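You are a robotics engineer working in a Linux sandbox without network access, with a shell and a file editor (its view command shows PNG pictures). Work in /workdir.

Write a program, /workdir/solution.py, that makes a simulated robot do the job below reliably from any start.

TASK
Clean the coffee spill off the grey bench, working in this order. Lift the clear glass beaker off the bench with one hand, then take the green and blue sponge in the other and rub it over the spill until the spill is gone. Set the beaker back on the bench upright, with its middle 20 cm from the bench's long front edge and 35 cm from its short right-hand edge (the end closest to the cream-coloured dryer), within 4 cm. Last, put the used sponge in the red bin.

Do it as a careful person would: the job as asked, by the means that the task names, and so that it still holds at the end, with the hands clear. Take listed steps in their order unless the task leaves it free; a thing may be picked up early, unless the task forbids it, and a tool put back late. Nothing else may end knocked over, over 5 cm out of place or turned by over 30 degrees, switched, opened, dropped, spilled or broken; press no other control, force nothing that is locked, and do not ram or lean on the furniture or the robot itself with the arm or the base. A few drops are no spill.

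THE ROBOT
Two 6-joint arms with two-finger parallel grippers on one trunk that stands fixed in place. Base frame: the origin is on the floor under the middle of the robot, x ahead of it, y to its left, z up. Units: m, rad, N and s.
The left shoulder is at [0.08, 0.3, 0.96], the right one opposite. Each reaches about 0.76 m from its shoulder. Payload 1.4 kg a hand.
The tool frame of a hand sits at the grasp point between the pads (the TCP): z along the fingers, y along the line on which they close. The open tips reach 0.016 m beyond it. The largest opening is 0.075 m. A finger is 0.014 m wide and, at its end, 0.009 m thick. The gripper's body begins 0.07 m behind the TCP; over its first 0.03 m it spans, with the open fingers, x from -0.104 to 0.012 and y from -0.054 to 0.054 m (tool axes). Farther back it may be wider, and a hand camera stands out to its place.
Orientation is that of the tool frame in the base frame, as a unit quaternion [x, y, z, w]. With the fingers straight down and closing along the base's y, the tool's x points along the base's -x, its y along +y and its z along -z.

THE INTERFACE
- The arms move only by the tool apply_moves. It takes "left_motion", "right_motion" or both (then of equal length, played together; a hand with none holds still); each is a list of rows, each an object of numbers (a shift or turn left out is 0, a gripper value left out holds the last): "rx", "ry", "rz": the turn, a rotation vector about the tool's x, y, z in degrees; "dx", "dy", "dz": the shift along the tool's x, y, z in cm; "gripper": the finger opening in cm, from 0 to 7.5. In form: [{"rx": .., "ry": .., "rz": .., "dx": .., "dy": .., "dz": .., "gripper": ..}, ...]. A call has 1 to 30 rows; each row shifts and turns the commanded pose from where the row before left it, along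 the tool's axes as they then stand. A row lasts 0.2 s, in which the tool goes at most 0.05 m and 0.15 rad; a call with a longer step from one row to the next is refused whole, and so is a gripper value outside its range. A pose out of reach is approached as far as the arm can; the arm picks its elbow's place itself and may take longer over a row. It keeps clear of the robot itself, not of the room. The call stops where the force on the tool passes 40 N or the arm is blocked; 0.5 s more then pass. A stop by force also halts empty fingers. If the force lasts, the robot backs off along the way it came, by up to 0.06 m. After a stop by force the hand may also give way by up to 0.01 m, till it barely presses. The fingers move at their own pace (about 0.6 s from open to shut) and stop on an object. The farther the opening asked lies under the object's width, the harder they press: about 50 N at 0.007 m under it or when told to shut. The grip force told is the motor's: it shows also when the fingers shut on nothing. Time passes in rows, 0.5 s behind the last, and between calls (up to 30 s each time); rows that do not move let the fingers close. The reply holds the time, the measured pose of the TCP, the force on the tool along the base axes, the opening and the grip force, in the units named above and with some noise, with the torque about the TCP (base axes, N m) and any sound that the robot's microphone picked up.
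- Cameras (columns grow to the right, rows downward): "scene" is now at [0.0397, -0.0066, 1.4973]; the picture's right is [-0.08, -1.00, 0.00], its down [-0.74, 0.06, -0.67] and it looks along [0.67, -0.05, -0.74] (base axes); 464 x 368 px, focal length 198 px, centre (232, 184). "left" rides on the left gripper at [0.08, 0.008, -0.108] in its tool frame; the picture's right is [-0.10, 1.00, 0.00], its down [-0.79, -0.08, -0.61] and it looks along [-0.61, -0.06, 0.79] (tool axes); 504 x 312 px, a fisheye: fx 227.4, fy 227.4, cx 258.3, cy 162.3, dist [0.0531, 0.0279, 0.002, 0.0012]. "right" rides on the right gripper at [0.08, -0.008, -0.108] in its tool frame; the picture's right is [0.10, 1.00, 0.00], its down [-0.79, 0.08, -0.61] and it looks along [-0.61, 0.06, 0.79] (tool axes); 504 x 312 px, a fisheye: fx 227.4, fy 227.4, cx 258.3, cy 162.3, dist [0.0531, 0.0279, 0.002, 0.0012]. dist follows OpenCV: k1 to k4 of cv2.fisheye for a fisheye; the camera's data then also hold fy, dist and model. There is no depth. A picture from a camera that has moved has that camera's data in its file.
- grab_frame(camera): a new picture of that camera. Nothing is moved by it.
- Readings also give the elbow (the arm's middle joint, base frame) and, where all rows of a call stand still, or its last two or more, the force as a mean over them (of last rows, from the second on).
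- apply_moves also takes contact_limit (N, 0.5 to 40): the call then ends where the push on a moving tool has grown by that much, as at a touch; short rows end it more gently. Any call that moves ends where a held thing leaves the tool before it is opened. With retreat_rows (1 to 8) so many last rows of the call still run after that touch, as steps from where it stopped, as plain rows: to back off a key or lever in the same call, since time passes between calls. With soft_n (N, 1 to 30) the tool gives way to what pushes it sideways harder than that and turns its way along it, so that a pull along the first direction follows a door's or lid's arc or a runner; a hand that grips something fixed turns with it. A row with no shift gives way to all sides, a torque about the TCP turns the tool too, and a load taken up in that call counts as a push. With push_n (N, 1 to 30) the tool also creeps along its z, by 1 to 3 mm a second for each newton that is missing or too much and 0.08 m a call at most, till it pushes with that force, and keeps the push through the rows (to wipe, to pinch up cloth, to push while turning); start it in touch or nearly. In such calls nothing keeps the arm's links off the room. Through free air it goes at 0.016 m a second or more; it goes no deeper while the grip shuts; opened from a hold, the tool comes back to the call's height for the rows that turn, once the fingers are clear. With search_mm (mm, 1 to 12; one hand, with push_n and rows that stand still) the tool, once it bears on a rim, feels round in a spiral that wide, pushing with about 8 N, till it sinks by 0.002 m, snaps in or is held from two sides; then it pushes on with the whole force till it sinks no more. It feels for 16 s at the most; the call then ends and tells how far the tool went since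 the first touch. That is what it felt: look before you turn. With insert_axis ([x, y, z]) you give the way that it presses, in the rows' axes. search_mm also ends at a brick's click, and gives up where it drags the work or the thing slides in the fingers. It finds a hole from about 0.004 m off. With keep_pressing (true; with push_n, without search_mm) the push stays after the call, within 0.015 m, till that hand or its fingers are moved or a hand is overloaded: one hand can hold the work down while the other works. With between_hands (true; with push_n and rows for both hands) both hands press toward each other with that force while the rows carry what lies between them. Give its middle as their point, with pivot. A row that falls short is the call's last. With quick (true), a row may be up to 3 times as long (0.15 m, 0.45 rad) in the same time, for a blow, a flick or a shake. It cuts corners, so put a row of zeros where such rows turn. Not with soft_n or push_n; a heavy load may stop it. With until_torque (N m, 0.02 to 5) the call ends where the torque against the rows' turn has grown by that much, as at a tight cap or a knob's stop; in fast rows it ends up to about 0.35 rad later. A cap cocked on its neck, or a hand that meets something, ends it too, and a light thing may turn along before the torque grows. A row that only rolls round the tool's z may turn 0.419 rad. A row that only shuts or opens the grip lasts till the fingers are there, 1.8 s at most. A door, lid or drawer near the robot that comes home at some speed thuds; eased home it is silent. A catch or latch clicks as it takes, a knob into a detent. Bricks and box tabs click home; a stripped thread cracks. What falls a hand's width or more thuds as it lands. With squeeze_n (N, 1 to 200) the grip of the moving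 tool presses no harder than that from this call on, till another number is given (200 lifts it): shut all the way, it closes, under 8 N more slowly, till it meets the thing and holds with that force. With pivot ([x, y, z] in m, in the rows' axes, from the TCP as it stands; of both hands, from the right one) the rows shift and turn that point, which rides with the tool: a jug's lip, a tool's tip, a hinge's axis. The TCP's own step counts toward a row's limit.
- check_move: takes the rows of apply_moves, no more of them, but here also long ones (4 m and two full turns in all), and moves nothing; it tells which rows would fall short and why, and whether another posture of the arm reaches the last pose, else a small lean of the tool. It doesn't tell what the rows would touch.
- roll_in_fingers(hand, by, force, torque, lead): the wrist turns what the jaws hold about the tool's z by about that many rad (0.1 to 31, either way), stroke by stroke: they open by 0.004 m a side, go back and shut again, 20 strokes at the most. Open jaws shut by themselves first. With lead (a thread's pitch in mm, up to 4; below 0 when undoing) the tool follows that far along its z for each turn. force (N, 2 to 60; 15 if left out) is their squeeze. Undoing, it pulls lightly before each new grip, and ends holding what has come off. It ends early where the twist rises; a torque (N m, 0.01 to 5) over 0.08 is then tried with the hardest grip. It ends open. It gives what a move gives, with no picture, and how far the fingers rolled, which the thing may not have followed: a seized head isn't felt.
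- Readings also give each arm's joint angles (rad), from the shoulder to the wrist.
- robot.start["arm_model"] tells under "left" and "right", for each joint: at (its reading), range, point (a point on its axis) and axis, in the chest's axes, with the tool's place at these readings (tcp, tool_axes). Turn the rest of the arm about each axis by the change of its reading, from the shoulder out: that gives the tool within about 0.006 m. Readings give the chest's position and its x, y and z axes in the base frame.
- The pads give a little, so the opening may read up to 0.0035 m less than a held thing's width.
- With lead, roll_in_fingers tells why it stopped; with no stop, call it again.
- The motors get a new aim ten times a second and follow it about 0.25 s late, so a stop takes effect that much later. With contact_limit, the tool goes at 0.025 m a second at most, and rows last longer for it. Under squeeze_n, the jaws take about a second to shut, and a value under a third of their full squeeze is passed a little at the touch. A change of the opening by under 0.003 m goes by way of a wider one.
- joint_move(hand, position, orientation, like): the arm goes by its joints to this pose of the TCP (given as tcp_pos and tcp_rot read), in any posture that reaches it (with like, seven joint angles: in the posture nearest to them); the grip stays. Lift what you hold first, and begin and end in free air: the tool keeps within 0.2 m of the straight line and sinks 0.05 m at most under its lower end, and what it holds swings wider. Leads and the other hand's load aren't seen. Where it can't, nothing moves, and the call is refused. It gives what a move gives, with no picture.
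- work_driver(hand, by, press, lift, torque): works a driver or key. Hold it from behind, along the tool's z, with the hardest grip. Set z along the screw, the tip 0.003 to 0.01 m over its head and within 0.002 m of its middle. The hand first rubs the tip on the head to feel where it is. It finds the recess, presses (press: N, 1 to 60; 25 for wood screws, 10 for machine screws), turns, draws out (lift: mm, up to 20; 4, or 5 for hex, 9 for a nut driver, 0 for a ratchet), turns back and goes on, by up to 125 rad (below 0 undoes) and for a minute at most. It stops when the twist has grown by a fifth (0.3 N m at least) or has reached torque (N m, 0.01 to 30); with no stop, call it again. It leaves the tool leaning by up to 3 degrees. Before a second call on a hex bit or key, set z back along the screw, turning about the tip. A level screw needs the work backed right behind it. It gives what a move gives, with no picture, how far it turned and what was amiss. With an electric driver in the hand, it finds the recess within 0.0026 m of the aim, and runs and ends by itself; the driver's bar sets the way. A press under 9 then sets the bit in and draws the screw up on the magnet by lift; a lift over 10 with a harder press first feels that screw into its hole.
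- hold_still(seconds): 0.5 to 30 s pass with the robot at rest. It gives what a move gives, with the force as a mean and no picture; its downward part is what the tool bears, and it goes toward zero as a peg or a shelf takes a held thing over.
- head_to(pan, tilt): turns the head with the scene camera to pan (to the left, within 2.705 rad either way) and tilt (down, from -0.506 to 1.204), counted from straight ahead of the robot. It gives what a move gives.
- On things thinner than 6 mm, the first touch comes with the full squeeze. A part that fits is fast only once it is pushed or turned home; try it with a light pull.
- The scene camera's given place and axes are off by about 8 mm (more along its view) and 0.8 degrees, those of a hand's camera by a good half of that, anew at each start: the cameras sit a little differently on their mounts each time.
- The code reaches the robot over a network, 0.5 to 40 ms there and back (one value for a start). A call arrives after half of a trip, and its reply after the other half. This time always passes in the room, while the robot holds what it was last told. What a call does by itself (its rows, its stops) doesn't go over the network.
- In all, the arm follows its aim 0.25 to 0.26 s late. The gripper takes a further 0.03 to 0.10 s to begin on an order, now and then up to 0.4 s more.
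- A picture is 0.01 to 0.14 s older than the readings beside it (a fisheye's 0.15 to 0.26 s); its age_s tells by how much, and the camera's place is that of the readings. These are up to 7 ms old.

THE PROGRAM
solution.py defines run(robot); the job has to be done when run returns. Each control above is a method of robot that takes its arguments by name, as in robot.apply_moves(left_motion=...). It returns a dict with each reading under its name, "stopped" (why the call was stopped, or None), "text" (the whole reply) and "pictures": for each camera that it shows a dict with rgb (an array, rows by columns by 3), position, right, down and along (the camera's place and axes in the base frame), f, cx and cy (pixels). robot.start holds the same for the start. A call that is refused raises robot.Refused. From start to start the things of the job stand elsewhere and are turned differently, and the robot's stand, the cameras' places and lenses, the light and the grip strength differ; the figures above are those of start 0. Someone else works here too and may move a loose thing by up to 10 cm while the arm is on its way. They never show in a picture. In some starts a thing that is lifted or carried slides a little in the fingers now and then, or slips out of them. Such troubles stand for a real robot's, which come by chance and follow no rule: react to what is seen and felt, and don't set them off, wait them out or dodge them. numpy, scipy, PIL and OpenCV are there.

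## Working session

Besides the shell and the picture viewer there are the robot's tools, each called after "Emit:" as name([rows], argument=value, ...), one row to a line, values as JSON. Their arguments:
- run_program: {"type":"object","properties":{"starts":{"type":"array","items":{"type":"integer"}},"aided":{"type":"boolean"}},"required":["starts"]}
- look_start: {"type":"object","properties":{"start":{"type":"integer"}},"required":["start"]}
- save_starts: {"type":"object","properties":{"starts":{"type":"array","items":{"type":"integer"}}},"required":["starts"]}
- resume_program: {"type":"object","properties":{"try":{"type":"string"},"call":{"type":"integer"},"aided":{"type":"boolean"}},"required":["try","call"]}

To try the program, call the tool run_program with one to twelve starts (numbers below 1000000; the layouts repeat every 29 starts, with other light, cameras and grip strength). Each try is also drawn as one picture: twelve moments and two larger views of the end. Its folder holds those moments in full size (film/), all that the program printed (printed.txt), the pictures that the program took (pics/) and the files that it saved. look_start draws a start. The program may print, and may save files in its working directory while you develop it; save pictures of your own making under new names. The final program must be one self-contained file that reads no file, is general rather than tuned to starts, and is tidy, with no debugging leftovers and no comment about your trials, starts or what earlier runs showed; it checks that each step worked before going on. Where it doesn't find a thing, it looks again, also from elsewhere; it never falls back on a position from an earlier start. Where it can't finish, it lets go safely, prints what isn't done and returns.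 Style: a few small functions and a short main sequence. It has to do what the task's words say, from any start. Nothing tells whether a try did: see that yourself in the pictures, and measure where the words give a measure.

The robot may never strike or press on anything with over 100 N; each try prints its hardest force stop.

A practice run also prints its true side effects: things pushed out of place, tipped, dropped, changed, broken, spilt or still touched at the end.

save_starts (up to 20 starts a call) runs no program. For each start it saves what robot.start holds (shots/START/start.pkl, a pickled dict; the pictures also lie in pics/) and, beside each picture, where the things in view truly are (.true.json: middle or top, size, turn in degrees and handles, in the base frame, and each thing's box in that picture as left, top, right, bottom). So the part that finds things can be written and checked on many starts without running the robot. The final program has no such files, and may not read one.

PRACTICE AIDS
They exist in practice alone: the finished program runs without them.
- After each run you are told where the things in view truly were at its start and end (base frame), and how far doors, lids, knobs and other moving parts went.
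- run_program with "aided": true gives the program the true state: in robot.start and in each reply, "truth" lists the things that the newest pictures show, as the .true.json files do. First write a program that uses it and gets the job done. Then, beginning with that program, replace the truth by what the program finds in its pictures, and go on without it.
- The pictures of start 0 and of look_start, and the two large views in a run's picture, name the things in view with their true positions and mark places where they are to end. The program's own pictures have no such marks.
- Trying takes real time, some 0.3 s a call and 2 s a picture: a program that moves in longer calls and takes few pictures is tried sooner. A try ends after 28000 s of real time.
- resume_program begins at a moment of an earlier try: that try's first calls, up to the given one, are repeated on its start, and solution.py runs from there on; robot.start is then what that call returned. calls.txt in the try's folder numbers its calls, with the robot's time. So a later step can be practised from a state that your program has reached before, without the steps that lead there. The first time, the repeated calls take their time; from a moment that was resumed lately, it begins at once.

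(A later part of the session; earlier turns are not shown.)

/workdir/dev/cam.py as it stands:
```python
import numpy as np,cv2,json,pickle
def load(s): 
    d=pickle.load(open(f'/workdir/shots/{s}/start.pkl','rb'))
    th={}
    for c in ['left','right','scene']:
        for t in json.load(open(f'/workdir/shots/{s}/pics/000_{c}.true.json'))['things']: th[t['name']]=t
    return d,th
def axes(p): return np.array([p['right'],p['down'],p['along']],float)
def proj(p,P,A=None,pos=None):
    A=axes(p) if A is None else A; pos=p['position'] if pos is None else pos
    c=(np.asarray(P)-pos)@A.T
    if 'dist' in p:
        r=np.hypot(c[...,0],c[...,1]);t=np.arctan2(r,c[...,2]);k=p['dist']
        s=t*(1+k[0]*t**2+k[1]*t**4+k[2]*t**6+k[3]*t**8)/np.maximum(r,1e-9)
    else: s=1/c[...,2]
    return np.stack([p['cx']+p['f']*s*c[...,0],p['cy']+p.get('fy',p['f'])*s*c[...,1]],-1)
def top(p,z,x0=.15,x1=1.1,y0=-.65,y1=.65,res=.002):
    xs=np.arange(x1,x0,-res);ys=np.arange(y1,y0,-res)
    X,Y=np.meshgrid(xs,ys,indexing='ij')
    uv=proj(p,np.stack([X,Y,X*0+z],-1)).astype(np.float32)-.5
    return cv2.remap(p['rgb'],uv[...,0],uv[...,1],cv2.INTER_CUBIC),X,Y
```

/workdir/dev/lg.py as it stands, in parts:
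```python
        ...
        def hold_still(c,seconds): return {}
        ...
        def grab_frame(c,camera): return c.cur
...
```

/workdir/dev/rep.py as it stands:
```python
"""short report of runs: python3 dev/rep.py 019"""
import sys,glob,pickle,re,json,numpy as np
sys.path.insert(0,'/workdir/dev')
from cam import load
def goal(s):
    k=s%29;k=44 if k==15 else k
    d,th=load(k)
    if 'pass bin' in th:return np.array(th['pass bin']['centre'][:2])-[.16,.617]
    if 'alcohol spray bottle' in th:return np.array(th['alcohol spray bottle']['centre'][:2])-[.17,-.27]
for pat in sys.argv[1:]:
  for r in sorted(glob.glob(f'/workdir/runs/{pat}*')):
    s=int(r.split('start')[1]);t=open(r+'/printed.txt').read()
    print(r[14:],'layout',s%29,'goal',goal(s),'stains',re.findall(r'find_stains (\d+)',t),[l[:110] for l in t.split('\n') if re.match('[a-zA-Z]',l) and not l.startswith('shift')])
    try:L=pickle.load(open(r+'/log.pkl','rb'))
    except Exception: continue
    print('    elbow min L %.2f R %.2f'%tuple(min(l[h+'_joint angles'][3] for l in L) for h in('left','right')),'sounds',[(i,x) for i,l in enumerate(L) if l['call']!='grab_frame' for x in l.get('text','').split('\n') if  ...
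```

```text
       find_bin [  0.7525   0.2613   0.7966 -39.6351]
       plan_drop [0.7382 0.2718 0.8765] az -33 tilt 65.0 roll 8 slack 0.013
 82 t167.9 bin_sponge>close_in>go l n9 tcp [0.7384 0.2722 0.9099] err [0. 0. 4.] w 0.0500 g 3.7 F [-15.8, -0.5, -0.7] 
 84 bin_sponge>close_in>look grab_frame {'camera': 'left'}
        TRUE sponge [0.755, 0.263, 0.91] None None ('held', array([16., -9., -0.]), 'read-true', array([-2., -1.,  0.]))
       find_lean [-2.1  1.7  0. ]
       find_bin [  0.7504   0.2609   0.7974 140.2513]
 85 t171.4 bin_sponge>settle>go l n8 tcp [0.7366 0.271  0.8786] err [1. 0. 6.] w 0.0500 g 3.6 F [-6.9, -0.4, 1.7] 
 86 t173.2 bin_sponge>release>set_jaws l n3 tcp [0.7361 0.2715 0.8786] err [0. 1. 6.] w 0.0751 g 0.0 F [1.8, 0.3, 0.4] 
 87 t175.2 persist>bin_sponge>go l n7 tcp [0.7361 0.2715 0.909 ] err [  0.   1. -14.] w 0.0751 g 0.1 F [11.3, 1.1, -2.1] 
 88 t176.8 park>rise>go l n5 tcp [0.7364 0.2715 0.9389] err [  1.   1. -11.] w 0.0751 g 0.1 F [8.1, 0.2, -0.7] 
 89 t182.3 bin_sponge>park>go l n25 tcp [0.2033 0.5787 0.9802] err [ 3. -1.  0.] w 0.0751 g 0.0 F [-0.7, -3.2, -1.9] 
 90 bin_sponge>search>views grab_frame {'camera': 'scene'}
        TRUE sponge [0.761, 0.257, 0.82] None None
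       find_bin [  0.7564   0.288    0.8    -40.3944]
       find_filled_bin [  0.7564   0.288    0.8    -40.3944]
       find_bin [  0.7564   0.288    0.8    -40.3944]
       find_bottle [ 0.7161 -0.2853  0.8     0.    ]
shift [0. 0. 0. 0.] mounts [array([-0.0035, -0.0024,  0.0047]), array([ 0.0035, -0.0003,  0.0053])] lean [-2.1596  1.5696  0.    ] [0.6287 2.6555 0.8594]

start 57: the program ran to its end; ended at 176 s after 89 calls; force stops 0; side effects: none; picture: runs/019_start57/film.png
truly, at the start (base frame, m): lab beaker middle [0.394, -0.285, 0.847], turned -48.0 degrees; sponge middle [0.479, 0.187, 0.816]; reject bin middle [0.504, 0.33, 0.825], turned -104.0 degrees; alcohol spray bottle middle [0.6, -0.27, 0.912], turned 110.0 degrees; alcohol spray bottle trigger middle [0.61, -0.299, 0.98], turned to -0.0 degrees (shut 0.0, open 20.0); pass bin middle [0.59, 0.615, 0.825], turned -90.0 degrees; dryer power switch middle [0.78, 0.195, 0.956], turned to 0.0 degrees (shut 0.0, open 90.0); dryer drawer middle [0.765, 0.11, 0.849], slid to 0.0 (shut 0.0, open 0.16); antistatic brush middle [0.513, -0.1, 0.817], turned -20.0 degrees; dryer heat switch middle [0.78, 0.11, 0.956], turned to 0.0 degrees (shut 0.0, open 90.0)
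truly, at the end (base frame, m): lab beaker middle [0.427, 0.008, 0.847], turned -16.0 degrees; sponge middle [0.501, 0.321, 0.82]; check bench top top [0.65, 0.875, 0.8], turned -90.0 degrees; reject bin middle [0.504, 0.33, 0.825], turned -104.0 degrees; pass bin middle [0.59, 0.615, 0.825], turned -90.0 degrees; press ram middle [0.585, 0.781, 0.968], slid to -0.0 (shut 0.0, open 0.031); press lever middle [0.598, 0.74, 1.078], turned to -0.0 degrees (shut 0.0, open 65.0)
truly, parts that move: alcohol spray bottle trigger turns from 0 (shut) to 20 (open) degrees: -0 at the start, -0 to -0 on the way, -0 at the end; dryer power switch turns from 0 (shut) to 90 (open) degrees: 0 at the start, 0 to 0 on the way, 0 at the end; dryer drawer slides from 0 (shut) to 160 (open) mm: 0 at the start, 0 to 0 on the way, 0 at the end; dryer heat switch turns from 0 (shut) to 90 (open) degrees: 0 at the start, 0 to 0 on the way, 0 at the end; press lever turns from 0 (shut) to 65 (open) degrees: -0 at the start, -0 to -0 on the way, -0 at the end; press ram slides from 0 (shut) to 31 (open) mm: -0 at the start, -0 to -0 on the way, -0 at the end; dryer start button slides from 0 (shut) to 4 (open) mm: -0 at the start, -0 to -0 on the way, -0 at the end; parts scale tare button slides from 0 (shut) to 2 (open) mm: -0 at the start, -0 to -0 on the way, -0 at the end
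ind_beaker [0.434 0.014 0.8   0.   ]
 75 bin_sponge>search>views grab_frame {'camera': 'scene'}
       find_bin [  0.5132   0.3409   0.8    -12.8241]
       find_bin [  0.5132   0.3409   0.8    -12.8241]
       find_bottle [ 0.6227 -0.2476  0.8     0.    ]
       plan_drop [0.4885 0.3411 0.88  ] az -10 tilt 30.0 roll 0 slack 0.138
 76 t157.2 bin_sponge>close_in>go l n10 tcp [0.4331 0.3513 0.9298] err [-1.  1. -0.] w 0.0519 g 4.4 F [-5.6, -2.6, -2.8] 
 77 t158.5 bin_sponge>close_in>go l n4 tcp [0.4347 0.3517 0.9206] err [1. 1. 5.] w 0.0519 g 3.7 F [-0.4, 0.7, 2.6] 
 79 bin_sponge>close_in>look grab_frame {'camera': 'left'}
        TRUE sponge [0.452, 0.348, 0.903] None None ('held', array([ 17.,  -4., -17.]), 'read-true', array([-3.,  3.,  7.]))
       find_lean [0.9 1.8 1.7]
       find_bin [  0.5096   0.3304   0.7994 166.3312]
       plan_drop [0.4949 0.3319 0.8794] az -11 tilt 30.0 roll 0 slack 0.133
 80 t162.7 bin_sponge>close_in>go l n8 tcp [0.4911 0.3332 0.8964] err [-4.  1.  1.] w 0.0519 g 3.5 F [-4.6, 0.2, -1.1] 
 82 bin_sponge>close_in>look grab_frame {'camera': 'left'}
        TRUE sponge [0.509, 0.328, 0.879] None None ('held', array([ 17.,  -5., -17.]), 'read-true', array([-3.,  3.,  7.]))
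       find_lean [0.7 2.  2.3]
       find_bin [  0.5086   0.3302   0.8003 -13.5471]
 83 t165.7 bin_sponge>settle>go l n6 tcp [0.4985 0.3313 0.8856] err [1. 0. 6.] w 0.0519 g 3.8 F [-0.7, -0.3, 2.3] 
 84 t167.1 bin_sponge>settle>go l n4 tcp [0.4939 0.3319 0.8789] err [1. 1. 4.] w 0.0519 g 4.3 F [2.0, 0.1, 0.2] 
 85 t168.4 bin_sponge>release>set_jaws l n3 tcp [0.4934 0.3317 0.8782] err [0. 0. 3.] w 0.0750 g 0.1 F [1.9, 0.4, 1.3] 
 86 t170.3 persist>bin_sponge>go l n7 tcp [0.4932 0.3319 0.9173] err [-0.  1. -8.] w 0.0750 g 0.1 F [0.1, -0.2, -3.1] 
 87 t171.8 park>rise>go l n5 tcp [0.4939 0.3318 0.9422] err [ 1.  0. -8.] w 0.0750 g 0.1 F [-2.3, -0.7, -2.8] 
 88 t175.9 bin_sponge>park>go l n18 tcp [0.2029 0.5798 0.9816] err [ 3. -0.  2.] w 0.0750 g 0.1 F [1.4, 1.3, 0.6] 
 89 bin_sponge>search>views grab_frame {'camera': 'scene'}
        TRUE sponge [0.501, 0.321, 0.82] None None
       find_bin [  0.5133   0.3407   0.8    -12.7816]
       find_filled_bin [  0.5133   0.3407   0.8    -12.7816]
       find_bin [  0.5133   0.3407   0.8    -12.7816]
       find_bottle [ 0.6227 -0.2476  0.8     0.    ]
shift [-0.01  -0.001  0.     0.   ] mounts [array([ 0.0106,  0.0031, -0.0042]), array([ 0.0017, -0.0012, -0.0138])] lean [0.8943 1.9601 2.2918] [ 0.1774 -1.4431  1.4324]

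start 46: the program ran to its end; ended at 279 s after 134 calls; force stops 0; side effects: none; picture: runs/019_start46/film.png
truly, at the start (base frame, m): lab beaker middle [0.542, -0.227, 0.847], turned -64.0 degrees; sponge middle [0.438, 0.287, 0.816]; reject bin middle [0.795, 0.255, 0.825], turned 167.0 degrees; antistatic brush middle [0.649, -0.1, 0.817], turned -20.0 degrees; alcohol spray bottle middle [0.75, -0.27, 0.912], turned 110.0 degrees; alcohol spray bottle trigger middle [0.76, -0.299, 0.98], turned to -0.0 degrees (shut 0.0, open 20.0)
truly, at the end (base frame, m): lab beaker middle [0.566, 0.007, 0.847], turned -29.0 degrees; sponge middle [0.442, 0.282, 0.816]; reject bin middle [0.795, 0.255, 0.825], turned 167.0 degrees
truly, parts that move: alcohol spray bottle trigger turns from 0 (shut) to 20 (open) degrees: -0 at the start, -0 to -0 on the way, -0 at the end; dryer drawer slides from 0 (shut) to 160 (open) mm: 0 at the start, 0 to 0 on the way, 0 at the end; dryer heat switch turns from 0 (shut) to 90 (open) degrees: 0 at the start, 0 to 0 on the way, 0 at the end; dryer power switch turns from 0 (shut) to 90 (open) degrees: 0 at the start, 0 to 0 on the way, 0 at the end; press ram slides from 0 (shut) to 31 (open) mm: -0 at the start, -0 to -0 on the way, -0 at the end; press lever turns from 0 (shut) to 65 (open) degrees: -0 at the start, -0 to -0 on the way, -0 at the end; dryer start button slides from 0 (shut) to 4 (open) mm: -0 at the start, -0 to -0 on the way, -0 at the end; parts scale tare button slides from 0 (shut) to 2 (open) mm: -0 at the start, -0 to -0 on the way, -0 at the end
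65), np.float64(0.8279912663706404), np.float64(-0.05011846700903617), np.float64(0.11337159985973773)], 'like': [-1.129, 0.091, 0.0, 1.714, 1.087, 1.538, 0.04]}
120 t244.0 clear_left_hand>carry>go l n26 tcp [0.5048 0.454  0.9112] err [ 0. -3. -8.] w 0.0443 g 5.2 F [-0.6, -1.0, -1.4] 
121 bin_sponge>search>views grab_frame {'camera': 'scene'}
        TRUE sponge [0.522, 0.453, 0.885] None None ('held', array([ 17.,  -1., -26.]), 'read-true', array([-3.,  4., 16.]))
       find_bin [ 0.7976  0.243   0.8    80.7798]
       find_bin [ 0.7976  0.243   0.8    80.7798]
       find_bottle [ 0.7824 -0.2641  0.8     0.    ]
       plan_drop [0.7746 0.252  0.9051] az 27 tilt 70.0 roll -60 slack 0.019
122 t249.5 bin_sponge>close_in>go l n19 tcp [0.7429 0.2025 0.9382] err [-1.  2.  3.] w 0.0443 g 5.0 F [-9.6, 2.3, -0.6] 
124 bin_sponge>close_in>look grab_frame {'camera': 'left'}
        TRUE sponge [0.768, 0.225, 0.914] None None ('held', array([ 25.,  23., -24.]), 'read-true', array([-13., -10.,  24.]))
       find_lean [ 2.6  4.9 -0.6]
       find_bin None
bin_sponge: the left hand's camera does not show what it went for
125 t257.5 persist>let_go>go l n30 tcp [0.4736 0.2875 0.8963] err [ 47. -15.   2.] w 0.0443 g 4.9 F [0.7, 0.5, -0.3] 
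126 t260.0 persist>let_go>go l n10 tcp [0.4269 0.2999 0.8904] err [-0. -2. -4.] w 0.0443 g 5.2 F [1.1, 1.2, -1.7] 
127 t261.9 let_go>put_down>go l n7 tcp [0.4277 0.3003 0.8587] err [ 1. -2.  4.] w 0.0443 g 5.2 F [0.0, -0.4, 1.6] 
128 t263.3 let_go>put_down>go l n4 tcp [0.4275 0.3008 0.8574] err [ 1. -3.  3.] w 0.0443 g 5.2 F [-0.2, -0.9, 0.8] 
129 t265.8 let_go>put_down>go l n10 tcp [0.4313 0.3017 0.8328] err [ 5. -2. 10.] w 0.0445 g 6.1 F [0.0, -1.3, 4.9] 
130 t267.5 put_down>release>set_jaws l n3 tcp [0.4311 0.3004 0.8345] err [ 5. -3. 12.] w 0.0744 g 0.1 F [0.6, -0.7, 0.4] 
131 t270.2 let_go>put_down>go l n11 tcp [0.4243 0.3013 0.9061] err [-2. -2. -6.] w 0.0744 g 0.1 F [-0.2, -1.2, -2.7] 
132 t271.9 park>rise>go l n6 tcp [0.4257 0.3014 0.9419] err [-1. -2. -8.] w 0.0744 g 0.1 F [-2.0, -0.8, -2.0] 
133 t277.5 let_go>park>go l n25 tcp [0.2012 0.5784 0.9785] err [ 1. -2. -1.] w 0.0744 g 0.1 F [0.4, -0.9, -0.9] 
134 t278.8 let_go>park>go r n4 tcp [ 0.2    -0.5796  0.9805] err [0. 0. 1.] w 0.0747 g 0.1 F [0.9, 0.4, 0.0] 
Not done: putting the sponge in the red bin
shift [-0.011  0.022  0.     0.   ] mounts [array([-0.0018, -0.0032,  0.006 ]), array([-0.0015,  0.0012,  0.0038])] lean [ 1.8373  5.1796 -0.573 ] [-2.3756 -0.885   3.1513]

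start 48: the program ran to its end; ended at 182 s after 88 calls; force stops 0; side effects: none; picture: runs/019_start48/film.png
truly, at the start (base frame, m): lab beaker middle [0.636, -0.272, 0.847], turned -70.0 degrees; sponge middle [0.421, 0.207, 0.816]; reject bin middle [0.677, 0.278, 0.825], turned -172.0 degrees; alcohol spray bottle middle [0.75, -0.37, 0.912], turned 110.0 degrees; antistatic brush middle [0.72, -0.159, 0.817], turned -20.0 degrees; alcohol spray bottle trigger middle [0.76, -0.399, 0.98], turned to -0.0 degrees (shut 0.0, open 20.0); pass bin middle [0.74, 0.515, 0.825], turned -90.0 degrees
truly, at the end (base frame, m): lab beaker middle [0.581, -0.094, 0.847], turned -70.0 degrees; sponge middle [0.681, 0.275, 0.82]; reject bin middle [0.677, 0.278, 0.825], turned -172.0 degrees
truly, parts that move: alcohol spray bottle trigger turns from 0 (shut) to 20 (open) degrees: -0 at the start, -0 to -0 on the way, -0 at the end; dryer start button slides from 0 (shut) to 4 (open) mm: -0 at the start, -0 to -0 on the way, -0 at the end; dryer drawer slides from 0 (shut) to 160 (open) mm: 0 at the start, 0 to 0 on the way, 0 at the end; dryer heat switch turns from 0 (shut) to 90 (open) degrees: 0 at the start, 0 to 0 on the way, 0 at the end; dryer power switch turns from 0 (shut) to 90 (open) degrees: 0 at the start, 0 to 0 on the way, 0 at the end; press ram slides from 0 (shut) to 31 (open) mm: -0 at the start, -0 to -0 on the way, -0 at the end; press lever turns from 0 (shut) to 65 (open) degrees: -0 at the start, -0 to -0 on the way, -0 at the end; parts scale tare button slides from 0 (shut) to 2 (open) mm: -0 at the start, -0 to -0 on the way, -0 at the end
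e None ('held', array([ 25.,   4., -25.]), 'read-true', array([-3.,  4., 14.]))
       find_beaker [ 0.578 -0.078  0.8    0.   ]
 75 bin_sponge>search>views grab_frame {'camera': 'scene'}
       find_bin [  0.679    0.2962   0.8    -81.8429]
       find_bin [  0.679    0.2962   0.8    -81.8429]
       find_bottle [ 0.7573 -0.3311  0.8     0.    ]
       plan_drop [0.6718 0.3029 0.8991] az -47 tilt 45.0 roll 45 slack 0.022
 76 t162.7 bin_sponge>close_in>go l n23 tcp [0.6523 0.3617 0.9312] err [-3.  3.  2.] w 0.0475 g 3.8 F [-7.4, -2.2, -1.8] 
 78 bin_sponge>close_in>look grab_frame {'camera': 'left'}
        TRUE sponge [0.667, 0.334, 0.91] None None ('held', array([ 15., -28., -21.]), 'read-true', array([-5.,  6., 12.]))
       find_lean [ 1.3  1.  -2. ]
       find_bin [  0.6763   0.2738   0.8047 -81.7021]
       plan_drop [0.6672 0.2957 0.9038] az -47 tilt 45.0 roll 45 slack 0.018
 79 t167.1 bin_sponge>close_in>go l n8 tcp [0.6648 0.2975 0.9161] err [-2.  2.  2.] w 0.0475 g 3.8 F [-5.2, -0.9, 0.1] 
 81 bin_sponge>close_in>look grab_frame {'camera': 'left'}
        TRUE sponge [0.679, 0.27, 0.894] None None ('held', array([ 14., -27., -22.]), 'read-true', array([-5.,  5., 13.]))
       find_lean [ 1.4  0.9 -2. ]
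       find_bin [  0.6763   0.2738   0.8048 -81.8965]
 82 t170.1 bin_sponge>settle>go l n5 tcp [0.6685 0.2957 0.9101] err [-1.  1.  9.] w 0.0475 g 3.5 F [-0.4, 1.0, 2.1] 
 83 t171.5 bin_sponge>settle>go l n4 tcp [0.6684 0.2951 0.9055] err [-0.  1.  9.] w 0.0475 g 3.6 F [2.5, 1.4, 2.5] 
 84 t172.8 bin_sponge>release>set_jaws l n3 tcp [0.6686 0.2953 0.9054] err [-0.  1.  9.] w 0.0744 g 0.0 F [-0.8, 0.4, 1.5] 
 85 t174.8 persist>bin_sponge>go l n7 tcp [0.6676 0.2949 0.9497] err [-1.  1.  3.] w 0.0744 g 0.0 F [-7.1, -1.7, -1.3] 
 86 t181.3 bin_sponge>park>go l n30 tcp [0.2043 0.5741 0.9799] err [ 4. -6. -0.] w 0.0744 g 0.0 F [-2.3, -4.8, -2.9] 
 87 t182.2 bin_sponge>park>go l n2 tcp [0.2007 0.5779 0.9799] err [ 1. -2. -0.] w 0.0744 g 0.1 F [0.0, -3.3, -1.7] 
 88 bin_sponge>search>views grab_frame {'camera': 'scene'}
        TRUE sponge [0.681, 0.275, 0.82] None None
       find_bin [  0.6786   0.2961   0.8    -81.9378]
       find_filled_bin [  0.6786   0.2961   0.8    -81.9378]
       find_bin [  0.6786   0.2961   0.8    -81.9378]
       find_bottle [ 0.7574 -0.3311  0.8     0.    ]
shift [ 0.002 -0.015  0.     0.   ] mounts [array([ 0.0092,  0.0019, -0.0105]), array([ 0.0023, -0.0052, -0.0003])] lean [ 1.3611  0.89   -2.0054] [0.4786 2.2653 2.8648]
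```

```bash
cd /workdir; python3 dev/rep.py 019; sed -n 1,62p runs/019_start41/printed.txt | cut -c1-200
```

```text
019_start37 layout 8 goal [ 0.53  -0.052] stains ['1396', '0', '0'] []
    elbow min L 0.81 R 0.80 sounds []
019_start38 layout 9 goal [ 0.48  -0.002] stains ['1427', '0', '0'] []
    elbow min L 0.81 R 0.87 sounds []
019_start40 layout 11 goal [ 0.58  -0.102] stains ['1505', '0', '0'] []
    elbow min L 0.79 R 0.81 sounds []
019_start41 layout 12 goal [ 0.58  -0.102] stains [] ['wipe: stopped in row 12 (right hand): the held thing left the tool; the commanded pose is now the measured one', 'wipe: the beaker was not found', 'wipe: the beaker was not found', 'wipe: the beaker was not found', 'wipe: the beaker was not found', 'Not done: wiping up the spill; setting the beaker on its mark; putting the sponge in the red bin']
    elbow min L 1.34 R 1.30 sounds []
019_start46 layout 17 goal [0.58 0.  ] stains ['1178', '0', '0'] ["bin_sponge: the left hand's camera does not show what it went for", "bin_sponge: the left hand's camera does not show what it went for", "bin_sponge: the left hand's camera does not show what it went for", "bin_sponge: the left hand's camera does not show what it went for", "bin_sponge: the left hand's camera does not show what it went for", 'Not done: putting the sponge in the red bin']
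    elbow min L 1.07 R 0.78 sounds []
019_start48 layout 19 goal [ 0.58  -0.102] stains ['1532', '0', '0'] []
    elbow min L 0.79 R 0.81 sounds []
019_start52 layout 23 goal [ 0.48  -0.102] stains ['1496', '0', '0'] []
    elbow min L 1.03 R 1.30 sounds []
019_start53 layout 24 goal [0.53 0.05] stains ['1596', '0', '0'] ['set_beaker: the beaker stands off its mark', "set_beaker: the right hand's camera does not show what it went for"]
    elbow min L 0.97 R 0.81 sounds []
019_start54 layout 25 goal [0.58 0.  ] stains ['1235', '0', '0'] []
    elbow min L 0.80 R 0.82 sounds []
019_start55 layout 26 goal [ 0.53  -0.052] stains ['1297', '0', '0'] []
    elbow min L 0.79 R 0.83 sounds []
019_start56 layout 27 goal [ 0.43  -0.052] stains ['1214', '0', '0'] ["wipe: the right hand's camera does not show what it went for"]
    elbow min L 1.08 R 1.43 sounds []
019_start57 layout 28 goal [ 0.43  -0.002] stains ['1322', '0', '0'] []
    elbow min L 1.44 R 1.20 sounds []
  1 run>persist>survey head_to {'pan': 0, 'tilt': 0.9}
  2 t  3.6 park>rise>go l n8 tcp [0.3962 0.3028 0.9429] err [-2.  0. -7.] w 0.0749 g 0.0 F [0.4, 0.3, -2.3] 
  3 t  7.3 survey>park>go l n16 tcp [0.1996 0.5763 0.9792] err [-0. -4. -1.] w 0.0749 g 0.2 F [-0.8, -4.4, -2.0] 
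  4 t  9.4 park>rise>go r n8 tcp [ 0.3039 -0.3023  0.9454] err [-2.  0. -5.] w 0.0750 g 0.0 F [-0.8, 0.5, -1.9] 
  5 t 13.2 survey>park>go r n16 tcp [ 0.1993 -0.5775  0.9798] err [-1.  2. -0.] w 0.0750 g 0.1 F [-1.9, 3.7, -2.4] 
  6 survey>search>views grab_frame {'camera': 'scene'}
        TRUE lab beaker [0.409, -0.236, 0.847] -175.0 0
        TRUE sponge [0.489, 0.086, 0.816] None None
        TRUE reject bin [0.758, 0.191, 0.825] 17.0 0
       find_spill 154 [ 0.5772 -0.037 ] [0.0773 0.0874]
       find_bin [  0.7602   0.1958   0.8    106.3958]
       find_bottle [ 0.7728 -0.3476  0.8     0.    ]
  7 survey>search>views grab_frame {'camera': 'scene'}
       find_mark [ 0.5752 -0.093   0.8   ]
  8 lift_beaker>search>views grab_frame {'camera': 'scene'}
       find_beaker [ 0.404 -0.232  0.8    0.   ]
       plan_pinch [ 0.3943 -0.1987  0.879 ] az 1 tilt 30.0 roll -0 slack 0.173
  9 t 19.7 lift_beaker>close_in>go r n22 tcp [ 0.3719 -0.2334  0.9443] err [-4. -1. -2.] w 0.0750 g 0.2 F [-4.9, -1.6, -2.5] 
 11 lift_beaker>close_in>look grab_frame {'camera': 'right'}
       find_lean [-2.  -1.7 -0.3]
       find_beaker [ 0.402 -0.236  0.802  0.   ]
       plan_pinch [ 0.3927 -0.2026  0.881 ] az 1 tilt 30.0 roll -0 slack 0.170
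 12 t 23.2 lift_beaker>close_in>go r n6 tcp [ 0.3775 -0.2049  0.9253] err [-3. -2. -1.] w 0.0400 g 0.1 F [-2.4, -1.9, -1.6] 
 14 lift_beaker>close_in>look grab_frame {'camera': 'right'}
       find_lean [-1.9 -1.9  0. ]
       find_beaker [ 0.404 -0.235  0.8    0.   ]
 15 t 27.3 take>settle>go r n10 tcp [ 0.3993 -0.1991  0.884 ] err [1. 0. 4.] w 0.0400 g 0.0 F [0.1, 0.0, 1.4] 
 16 t 28.6 take>settle>go r n4 tcp [ 0.3964 -0.2003  0.8785] err [2. 1. 3.] w 0.0400 g 0.5 F [1.7, 1.2, 1.6] 
 17 t 30.9 lift_beaker>take>set_jaws r n3 tcp [ 0.396  -0.1999  0.8783] err [2. 2. 3.] w 0.0092 g 26.2 F [-0.1, -0.2, 0.7] 
 18 t 33.6 wipe>lift_beaker>go r n11 tcp [ 0.39   -0.2021  0.9366] err [-4. -1. -9.] w 0.0093 g 25.0 F [0.1, 1.0, -2.8] 
 19 t 37.0 wipe>carry>go r n12 tcp [ 0.4959 -0.2695  0.9397] err [-2.  1.  1.] w 0.0000 g 38.4 F [-0.8, -0.1, 0.0] stopped in row 12 (right hand): the held thing left the tool; the commanded pose is n
wipe: stopped in row 12 (right hand): the held thing left the tool; the commanded pose is now the measured one
 21 t 39.6 back_off>release>set_jaws l n3 tcp [0.1999 0.5774 0.9803] err [-0. -3.  0.] w 0.0749 g 0.2 F [-0.1, 0.6, -0.9] 
 22 t 40.9 back_off>park>go l n4 tcp [0.1999 0.5774 0.9803] err [-0. -3.  0.] w 0.0749 g 0.1 F [0.4, 0.0, -0.2] 
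 23 persist>back_off>renew_aim joint_move {'hand': 'left', 'position': [np.float64(0.2), np.float64(0.58), np.float64(0.98)], 'orientation': [np.float64(-0.5214142237764504), np.float64(0.843261596652
 24 t 43.1 back_off>release>set_jaws r n3 tcp [ 0.4959 -0.2693  0.9396] err [ 0.  0. -0.] w 0.0402 g 0.1 F [0.1, 0.2, 0.0] 
 25 t 47.3 back_off>park>go r n18 tcp [ 0.2006 -0.5788  0.979 ] err [ 1.  1. -1.] w 0.0748 g 0.0 F [-1.7, 3.8, -2.2] 
 26 persist>back_off>renew_aim joint_move {'hand': 'right', 'position': [np.float64(0.2), np.float64(-0.58), np.float64(0.98)], 'orientation': [np.float64(0.5243996364212063), np.float64(0.84279633211
 27 lift_beaker>search>views grab_frame {'camera': 'scene'}
        TRUE lab beaker [0.543, -0.21, 0.833] 162.0 89
       find_beaker None
 28 lift_beaker>search>views head_to {'pan': -0.3, 'tilt': 0.9}
 29 lift_beaker>search>views grab_frame {'camera': 'scene'}
 30 lift_beaker>search>views head_to {'pan': 0, 'tilt': 0.9}
       find_beaker None
 31 lift_beaker>search>views head_to {'pan': 0.3, 'tilt': 0.9}
 32 lift_beaker>search>views grab_frame {'camera': 'scene'}
 33 lift_beaker>search>views head_to {'pan': 0, 'tilt': 0.9}
       find_beaker None
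 34 t 58.4 search>views>go l n21 tcp [0.4188 0.1523 1.0406] err [-1.  2.  1.] w 0.0749 g 0.0 F [-3.5, 2.1, -2.3] 
 36 search>views>look grab_frame {'camera': 'left'}
       find_lean [-4.3  2.3  6.6]
 37 t 64.5 views>park>go l n21 tcp [0.1999 0.5765 0.9802] err [-0. -3.  0.] w 0.0749 g 0.1 F [0.8, -0.8, 0.3] 
       find_beaker None
 38 t 69.4 search>views>go r n21 tcp [ 0.4189 -0.1518  1.0407] err [-1. -2.  1.] w 0.0748 g 0.0 F [-3.3, -2.2, -2.2] 
 40 search>views>look grab_frame {'camera': 'right'}
       find_lean [-1.9 -2.3 -0.3]
 41 t 75.4 views>park>go r n21 tcp [ 0.1993 -0.5761  0.9798] err [-1.  4. -0.] w 0.0748 g 0.0 F [-0.6, 3.5, -0.6] 
       find_beaker None
wipe: the beaker was not found
 43 t 78.2 back_off>release>set_jaws l n3 tcp [0.1999 0.5771 0.9804] err [-0. -3.  0.] w 0.0749 g 0.0 F [-1.4, -2.6, 0.6] 
 44 t 79.5 back_off>park>go l n4 tcp [0.1999 0.5772 0.9804] err [-0. -3.  0.] w 0.0749 g 0.1 F [-0.1, -3.1, -1.1] 
```

View /workdir/runs/019_start41/film.png

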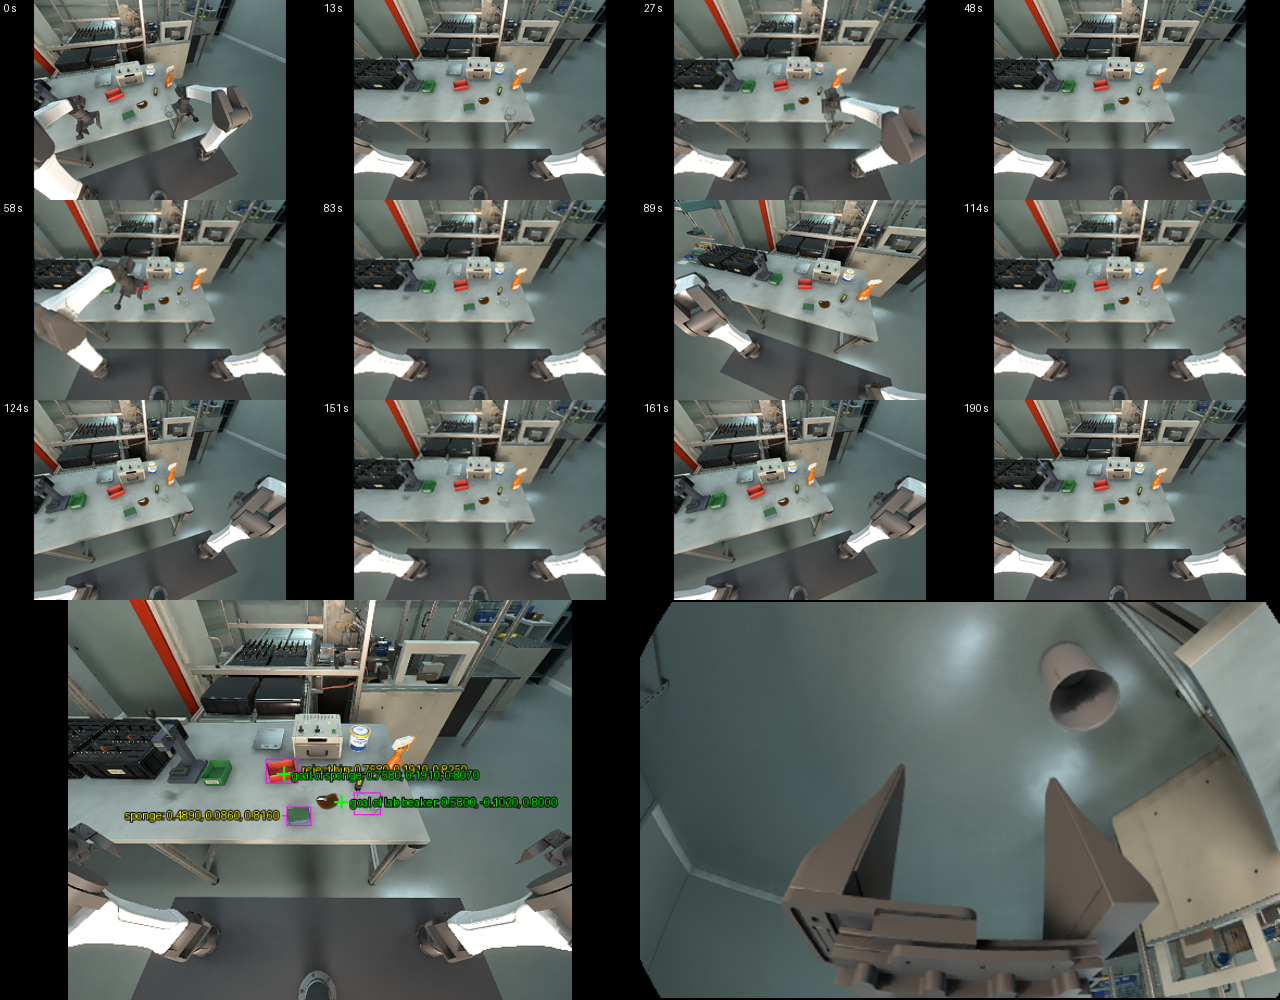

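```bash
cd /workdir && sed -n 15,22p runs/019_start41/calls.txt | cut -c1-200; python3 - <<'E'
import pickle,numpy as np
L=pickle.load(open('/workdir/runs/019_start41/log.pkl','rb'))
print(L[19]['text'])
rows=L[19]['args']['right_motion']
rows=[{k:float(v) for k,v in r.items()} for r in rows]
open('/workdir/solution.py','w').write('''import numpy as np
ROWS=%r
def show(o,tag):
    t=[t for t in o.get('truth',[]) if t['name']=='lab beaker']
    print(tag,o.get('time'),o.get('right_tcp_pos'),o.get('right_gripper_width'),o.get('right_grasp_force'),o.get('stopped'),[(x['centre'],x.get('yaw'),x.get('tilt')) for x in t])
def run(robot):
    show(robot.start,'start')
    show(robot.grab_frame(camera='right'),'pic')
    for k in range(0,12,2):
        show(robot.apply_moves(right_motion=ROWS[k:k+2]),k)
        show(robot.grab_frame(camera='right'),'pic')
    for k in range(3):
        robot.hold_still(seconds=1)
        show(robot.grab_frame(camera='right'),'pic')
'''%rows)
E
grep -h "lift_beaker>take>set_jaws" -A4 runs/01[3489]*/printed.txt | grep -E "set_jaws|TRUE lab" | sed -E 's/.*(w 0.[0-9]+ g [0-9.]+).*/\1/; s/.*TRUE lab beaker//' | paste - - | cut -c1-170
```

```text
15 27.3 s apply_moves
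16 28.6 s apply_moves
17 30.9 s apply_moves
18 33.6 s apply_moves
19 37.0 s apply_moves
20 38.5 s hold_still
21 39.6 s apply_moves
22 40.9 s apply_moves
time: 37.0
left_tcp_pos: [0.1999, 0.5774, 0.9803]
left_tcp_rot: [-0.516, 0.847, 0.07, 0.108]
left_wrist_force: [-0.6, 0.6, 0.3]
left_torque: [0.03, 0.0, -0.02]
left_gripper_width: 0.0749
left_grasp_force: 0.0
left_joint angles: [-1.1, 0.073, 0.0, 1.735, 1.073, 1.576, -0.007]
left_elbow: [0.0817, 0.3346, 1.224]
right_tcp_pos: [0.4959, -0.2695, 0.9397]
right_tcp_rot: [0.012, 0.968, 0.015, 0.249]
right_wrist_force: [-0.8, -0.1, 0.0]
right_torque: [0.0, 0.01, -0.02]
right_gripper_width: 0.0
right_grasp_force: 38.4
right_joint angles: [0.065, 0.347, 0.0, 1.611, 0.679, 1.578, 0.087]
right_elbow: [0.1714, -0.2942, 1.2087]
right joints allow a turn about the tool's z of: [1.92, -2.094]
chest position: [0.0002, 0.0001, 0.96]
chest axes: [[1.0, 0.0, 0.0], [0.0, 1.0, 0.0], [0.0, 0.0, 1.0]]
head pan, tilt: [-0.002, 0.899]
stopped in row 12 (right hand): the held thing left the tool; the commanded pose is now the measured one
w 0.0090 g 22.6	 [0.314, -0.266, 0.907] 28.0 4 ('held', array([  5., -31., -31.]), 'read-true', array([ 6., -2., -0.]))
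w 0.0137 g 22.3	 [0.489, -0.305, 0.905] -87.0 1 ('held', array([  3., -30., -37.]), 'read-true', array([ 3., -4.,  6.]))
w 0.0093 g 26.5	 [0.518, -0.404, 0.905] 147.0 1 ('held', array([ -2., -30., -35.]), 'read-true', array([ 2., -5.,  4.]))
w 0.0139 g 21.1	 [0.501, -0.202, 0.899] -77.0 2 ('held', array([ -0., -29., -29.]), 'read-true', array([13., -1., -1.]))
w 0.0175 g 21.7	w 0.0144 g 23.1
 [0.498, -0.299, 0.904] -93.0 7 ('held', array([  4., -32., -29.]), 'read-true', array([ 5., -2.,  2.]))	w 0.0085 g 30.6
 [0.454, -0.353, 0.905] -27.0 2 ('held', array([ -3., -29., -39.]), 'read-true', array([ 5., -6.,  8.]))	w 0.0006 g 0.0
w 0.0751 g 0.0	w 0.0002 g 41.0
w 0.0751 g 0.0	w 0.0002 g 0.0
w 0.0751 g 0.1	w 0.0002 g 0.1
w 0.0751 g 0.1	w 0.0000 g 0.0
w 0.0121 g 24.2	 [0.5, -0.296, 0.905] -81.0 1 ('held', array([  4., -31., -40.]), 'read-true', array([ 3., -4.,  8.]))
w 0.0122 g 21.7	w 0.0748 g 0.0
w 0.0096 g 32.9	 [0.49, -0.205, 0.905] -105.0 3 ('held', array([  0., -26., -29.]), 'read-true', array([12., -5., -2.]))
w 0.0134 g 21.6	 [0.507, -0.293, 0.898] -80.0 2 ('held', array([  3., -29., -39.]), 'read-true', array([ 4., -5.,  9.]))
w 0.0079 g 32.8	 [0.398, -0.258, 0.907] 103.0 1 ('held', array([  7., -35., -39.]), 'read-true', array([5., 2., 5.]))
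w 0.0082 g 28.0	 [0.447, -0.351, 0.904] -24.0 2 ('held', array([ -4., -28., -40.]), 'read-true', array([ 5., -6.,  8.]))
w 0.0094 g 25.3	 [0.313, -0.259, 0.906] 25.0 2 ('held', array([  6., -31., -31.]), 'read-true', array([ 7., -0.,  1.]))
w 0.0136 g 22.1	 [0.496, -0.295, 0.903] -86.0 2 ('held', array([  4., -29., -40.]), 'read-true', array([ 2., -5.,  9.]))
w 0.0091 g 27.1	 [0.504, -0.4, 0.906] 153.0 1 ('held', array([ -4., -29., -35.]), 'read-true', array([ 3., -6.,  3.]))
w 0.0107 g 21.7	 [0.486, -0.21, 0.904] 119.0 5 ('held', array([  1., -30., -21.]), 'read-true', array([13., -0., -9.]))
w 0.0094 g 27.7	 [0.499, -0.395, 0.9] 15.0 5 ('held', array([ -7., -34., -34.]), 'read-true', array([ 8., -3.,  4.]))
w 0.0119 g 21.9	 [0.444, -0.256, 0.901] -87.0 4 ('held', array([ -0., -32., -45.]), 'read-true', array([11., -1., 12.]))
w 0.0084 g 21.9	 [0.41, -0.209, 0.906] -14.0 8 ('held', array([ 12., -34., -33.]), 'read-true', array([3., 4., 1.]))
w 0.0112 g 22.1	 [0.5, -0.297, 0.904] -90.0 5 ('held', array([ -2., -29., -43.]), 'read-true', array([ 6., -5., 11.]))
w 0.0092 g 26.2	w 0.0749 g 0.2
w 0.0130 g 20.3	 [0.491, -0.211, 0.901] -56.0 6 ('held', array([ 10., -26., -25.]), 'read-true', array([ 5., -5., -2.]))
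w 0.0110 g 21.7	 [0.499, -0.294, 0.897] -90.0 5 ('held', array([ -4., -30., -44.]), 'read-true', array([10., -4., 11.]))
w 0.0086 g 34.3	 [0.4, -0.309, 0.903] -172.0 1 ('held', array([  5., -32., -31.]), 'read-true', array([ 1., -4., -2.]))
w 0.0104 g 24.8	 [0.438, -0.173, 0.901] 81.0 3 ('held', array([ 13., -35., -37.]), 'read-true', array([4., 5., 7.]))
w 0.0117 g 21.6	w 0.0095 g 22.6
 [0.487, -0.204, 0.906] 107.0 1 ('held', array([  2., -29., -25.]), 'read-true', array([13., -2., -5.]))	w 0.0096 g 27.6
 [0.458, -0.257, 0.908] 128.0 4 ('held', array([ 10., -38., -35.]), 'read-true', array([3., 7., 2.]))	w 0.0084 g 25.6
 [0.34, -0.268, 0.906] 3.0 3 ('held', array([  8., -33., -37.]), 'read-true', array([4., 1., 6.]))	w 0.0048 g 26.1
 [0.346, -0.209, 0.89] -41.0 6 ('held', array([  9., -30., -51.]), 'read-true', array([ 6., -2., 18.]))	
```

Emit:
resume_program(try="019_start41", call=18, aided=true)

```text
start 41: the program ran to its end; ended at 45 s after 19 calls; force stops 0; side effects: none; picture: runs/020_start41/film.png
truly, at the start (base frame, m): lab beaker middle [0.409, -0.236, 0.847], turned -175.0 degrees; sponge middle [0.489, 0.086, 0.816]; reject bin middle [0.758, 0.191, 0.825], turned 17.0 degrees; antistatic brush middle [0.684, -0.2, 0.817], turned -20.0 degrees; pass bin middle [0.74, 0.515, 0.825], turned -90.0 degrees; alcohol spray bottle middle [0.75, -0.37, 0.912], turned 110.0 degrees
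truly, at the end (base frame, m): lab beaker middle [0.473, -0.281, 0.847], turned -174.0 degrees; sponge middle [0.489, 0.086, 0.816]; check bench top top [0.8, 0.775, 0.8], turned -90.0 degrees; reject bin middle [0.758, 0.191, 0.825], turned 17.0 degrees; antistatic brush middle [0.684, -0.2, 0.817], turned -20.0 degrees; alcohol spray bottle middle [0.75, -0.37, 0.912], turned 110.0 degrees; alcohol spray bottle trigger middle [0.76, -0.399, 0.98], turned to -0.0 degrees (shut 0.0, open 20.0)
truly, parts that move: alcohol spray bottle trigger turns from 0 (shut) to 20 (open) degrees: -0 at the start, -0 to -0 on the way, -0 at the end
start 33.6 [0.3901, -0.2021, 0.9366] 0.009 24.4 None [([0.396, -0.235, 0.908], 177.0, 7)]
pic None None None None None [([0.396, -0.235, 0.908], 177.0, 7)]
0 34.6 [0.3976, -0.2061, 0.9434] 0.0089 24.2 None [([0.404, -0.239, 0.915], 176.0, 7)]
pic None None None None None [([0.404, -0.239, 0.915], 176.0, 7)]
2 35.5 [0.4143, -0.219, 0.9403] 0.0089 23.9 None [([0.42, -0.252, 0.912], 176.0, 7)]
pic None None None None None [([0.42, -0.252, 0.912], 176.0, 7)]
4 36.5 [0.4396, -0.2361, 0.9387] 0.0089 24.4 None [([0.445, -0.269, 0.91], 176.0, 7)]
pic None None None None None [([0.445, -0.269, 0.91], 175.0, 7)]
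6 38.6 [0.4701, -0.2527, 0.9404] 0.0 21.8 stopped in row 2 (right hand): the held thing left the tool; the commanded pose is now the measured one [([0.473, -0.281, 0.847], -174.0, 0)]
pic None None None None None [([0.473, -0.281, 0.847], -174.0, 0)]
8 39.3 [0.47, -0.2527, 0.9404] 0.0 21.5 stopped in row 1 (right hand): the held thing left the tool; the commanded pose is now the measured one [([0.473, -0.281, 0.847], -174.0, 0)]
pic None None None None None [([0.473, -0.281, 0.847], -174.0, 0)]
10 40.2 [0.4756, -0.2568, 0.9403] 0.0 21.7 None [([0.473, -0.281, 0.847], -174.0, 0)]
pic None None None None None [([0.473, -0.281, 0.847], -174.0, 0)]
pic None None None None None [([0.473, -0.281, 0.847], -174.0, 0)]
pic None None None None None [([0.473, -0.281, 0.847], -174.0, 0)]
pic None None None None None [([0.473, -0.281, 0.847], -174.0, 0)]
```

```bash
cd /workdir && cat > dev/slip.py <<'E'
import pickle,numpy as np,sys
L=pickle.load(open('/workdir/runs/019_start41/log.pkl','rb'))
rows=[{k:float(v) for k,v in r.items()} for r in L[19]['args']['right_motion']]
n=int(sys.argv[1]);low=float(sys.argv[2]);sq=float(sys.argv[3]);sgn=float(sys.argv[4]) if len(sys.argv)>4 else 1
rows=[{k:v/n*(sgn if k=='dy' else 1) for k,v in r.items()} for r in rows for _ in range(n)]
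open('/workdir/solution.py','w').write('''import numpy as np
ROWS=%r
def show(o,tag):
    t=[t for t in o.get('truth',[]) if t['name']=='lab beaker']
    print(tag,o.get('time'),o.get('right_tcp_pos'),o.get('right_gripper_width'),o.get('right_grasp_force'),o.get('stopped'),[(x['centre'],x.get('yaw'),x.get('tilt')) for x in t],[x for x in o.get('text','').split(chr(10)) if 'sound' in x])
def run(robot):
    low,sq=%r,%r
    if sq: show(robot.apply_moves(right_motion=[{'gripper':0},{},{}],squeeze_n=sq),'sq')
    if low: show(robot.apply_moves(right_motion=[{'dz':low/5*.87,'dx':low/5*.5}]*5),'low')
    for k in range(0,len(ROWS),30):
        o=robot.apply_moves(right_motion=ROWS[k:k+30]);show(o,k)
        if o['stopped']:break
    show(robot.grab_frame(camera='right'),'pic')
    robot.hold_still(seconds=2)
    show(robot.grab_frame(camera='right'),'pic')
'''%(rows,low,sq))
E
python3 dev/slip.py 1 0 0
```

```text
(no output)
```

Emit:
resume_program(try="019_start41", call=18, aided=true)

```text
start 41: the program ran to its end; ended at 39 s after 4 calls; force stops 0; side effects: beaker tipped; beaker was dropped, not set down; picture: runs/021_start41/film.png
truly, at the start (base frame, m): lab beaker middle [0.409, -0.236, 0.847], turned -175.0 degrees; sponge middle [0.489, 0.086, 0.816]; reject bin middle [0.758, 0.191, 0.825], turned 17.0 degrees; antistatic brush middle [0.684, -0.2, 0.817], turned -20.0 degrees; pass bin middle [0.74, 0.515, 0.825], turned -90.0 degrees; alcohol spray bottle middle [0.75, -0.37, 0.912], turned 110.0 degrees
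truly, at the end (base frame, m): lab beaker middle [0.535, -0.196, 0.834], turned 161.0 degrees; sponge middle [0.489, 0.086, 0.816]; check bench top top [0.8, 0.775, 0.8], turned -90.0 degrees; reject bin middle [0.758, 0.191, 0.825], turned 17.0 degrees; antistatic brush middle [0.684, -0.2, 0.817], turned -20.0 degrees; alcohol spray bottle middle [0.75, -0.37, 0.912], turned 110.0 degrees; alcohol spray bottle trigger middle [0.76, -0.399, 0.98], turned to -0.0 degrees (shut 0.0, open 20.0)
truly, parts that move: alcohol spray bottle trigger turns from 0 (shut) to 20 (open) degrees: -0 at the start, -0 to -0 on the way, -0 at the end
0 36.9 [0.4976, -0.2693, 0.9405] 0.0 0.1 stopped in row 12 (right hand): the held thing left the tool; the commanded pose is now the measured one [([0.537, -0.197, 0.834], 161.0, 89)] []
pic None None None None None [([0.536, -0.197, 0.834], 161.0, 89)] []
pic None None None None None [([0.535, -0.196, 0.834], 161.0, 89)] []
```

```bash
cd /workdir && python3 dev/slip.py 2 0 0
```

```text
(no output)
```

Emit:
resume_program(try="019_start41", call=18, aided=true)

```text
start 41: the program ran to its end; ended at 41 s after 4 calls; force stops 0; side effects: beaker tipped; beaker was dropped, not set down; picture: runs/022_start41/film.png
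truly, at the start (base frame, m): lab beaker middle [0.409, -0.236, 0.847], turned -175.0 degrees; sponge middle [0.489, 0.086, 0.816]; reject bin middle [0.758, 0.191, 0.825], turned 17.0 degrees; antistatic brush middle [0.684, -0.2, 0.817], turned -20.0 degrees; pass bin middle [0.74, 0.515, 0.825], turned -90.0 degrees; alcohol spray bottle middle [0.75, -0.37, 0.912], turned 110.0 degrees
truly, at the end (base frame, m): lab beaker middle [0.533, -0.188, 0.834], turned 160.0 degrees; sponge middle [0.489, 0.086, 0.816]; check bench top top [0.8, 0.775, 0.8], turned -90.0 degrees; reject bin middle [0.758, 0.191, 0.825], turned 17.0 degrees; antistatic brush middle [0.684, -0.2, 0.817], turned -20.0 degrees; alcohol spray bottle middle [0.75, -0.37, 0.912], turned 110.0 degrees; alcohol spray bottle trigger middle [0.76, -0.399, 0.98], turned to -0.0 degrees (shut 0.0, open 20.0)
truly, parts that move: alcohol spray bottle trigger turns from 0 (shut) to 20 (open) degrees: -0 at the start, -0 to -0 on the way, -0 at the end
0 38.4 [0.491, -0.2648, 0.9393] 0.0 39.1 stopped in row 22 (right hand): the held thing left the tool; the commanded pose is now the measured one [([0.526, -0.185, 0.834], 159.0, 89)] []
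pic None None None None None [([0.525, -0.185, 0.834], 159.0, 89)] []
pic None None None None None [([0.533, -0.188, 0.834], 160.0, 89)] []
```

```bash
cd /workdir && ls runs/022_start41/film runs/022_start41/pics; python3 -c "
from PIL import Image
import glob
print([Image.open(f).size for f in sorted(glob.glob('runs/022_start41/film/*.png'))])"
```

```text
runs/022_start41/film:
00_31s.png
01_31s.png
02_31s.png
03_38s.png
04_38s.png
05_38s.png
06_38s.png
07_38s.png
08_38s.png
09_41s.png
10_41s.png
11_41s.png

runs/022_start41/pics:
027_right.json
027_right.png
029_right.json
029_right.png
[(640, 400), (640, 400), (640, 400), (640, 400), (640, 400), (640, 400), (640, 400), (640, 400), (640, 400), (640, 400), (640, 400), (640, 400)]
```

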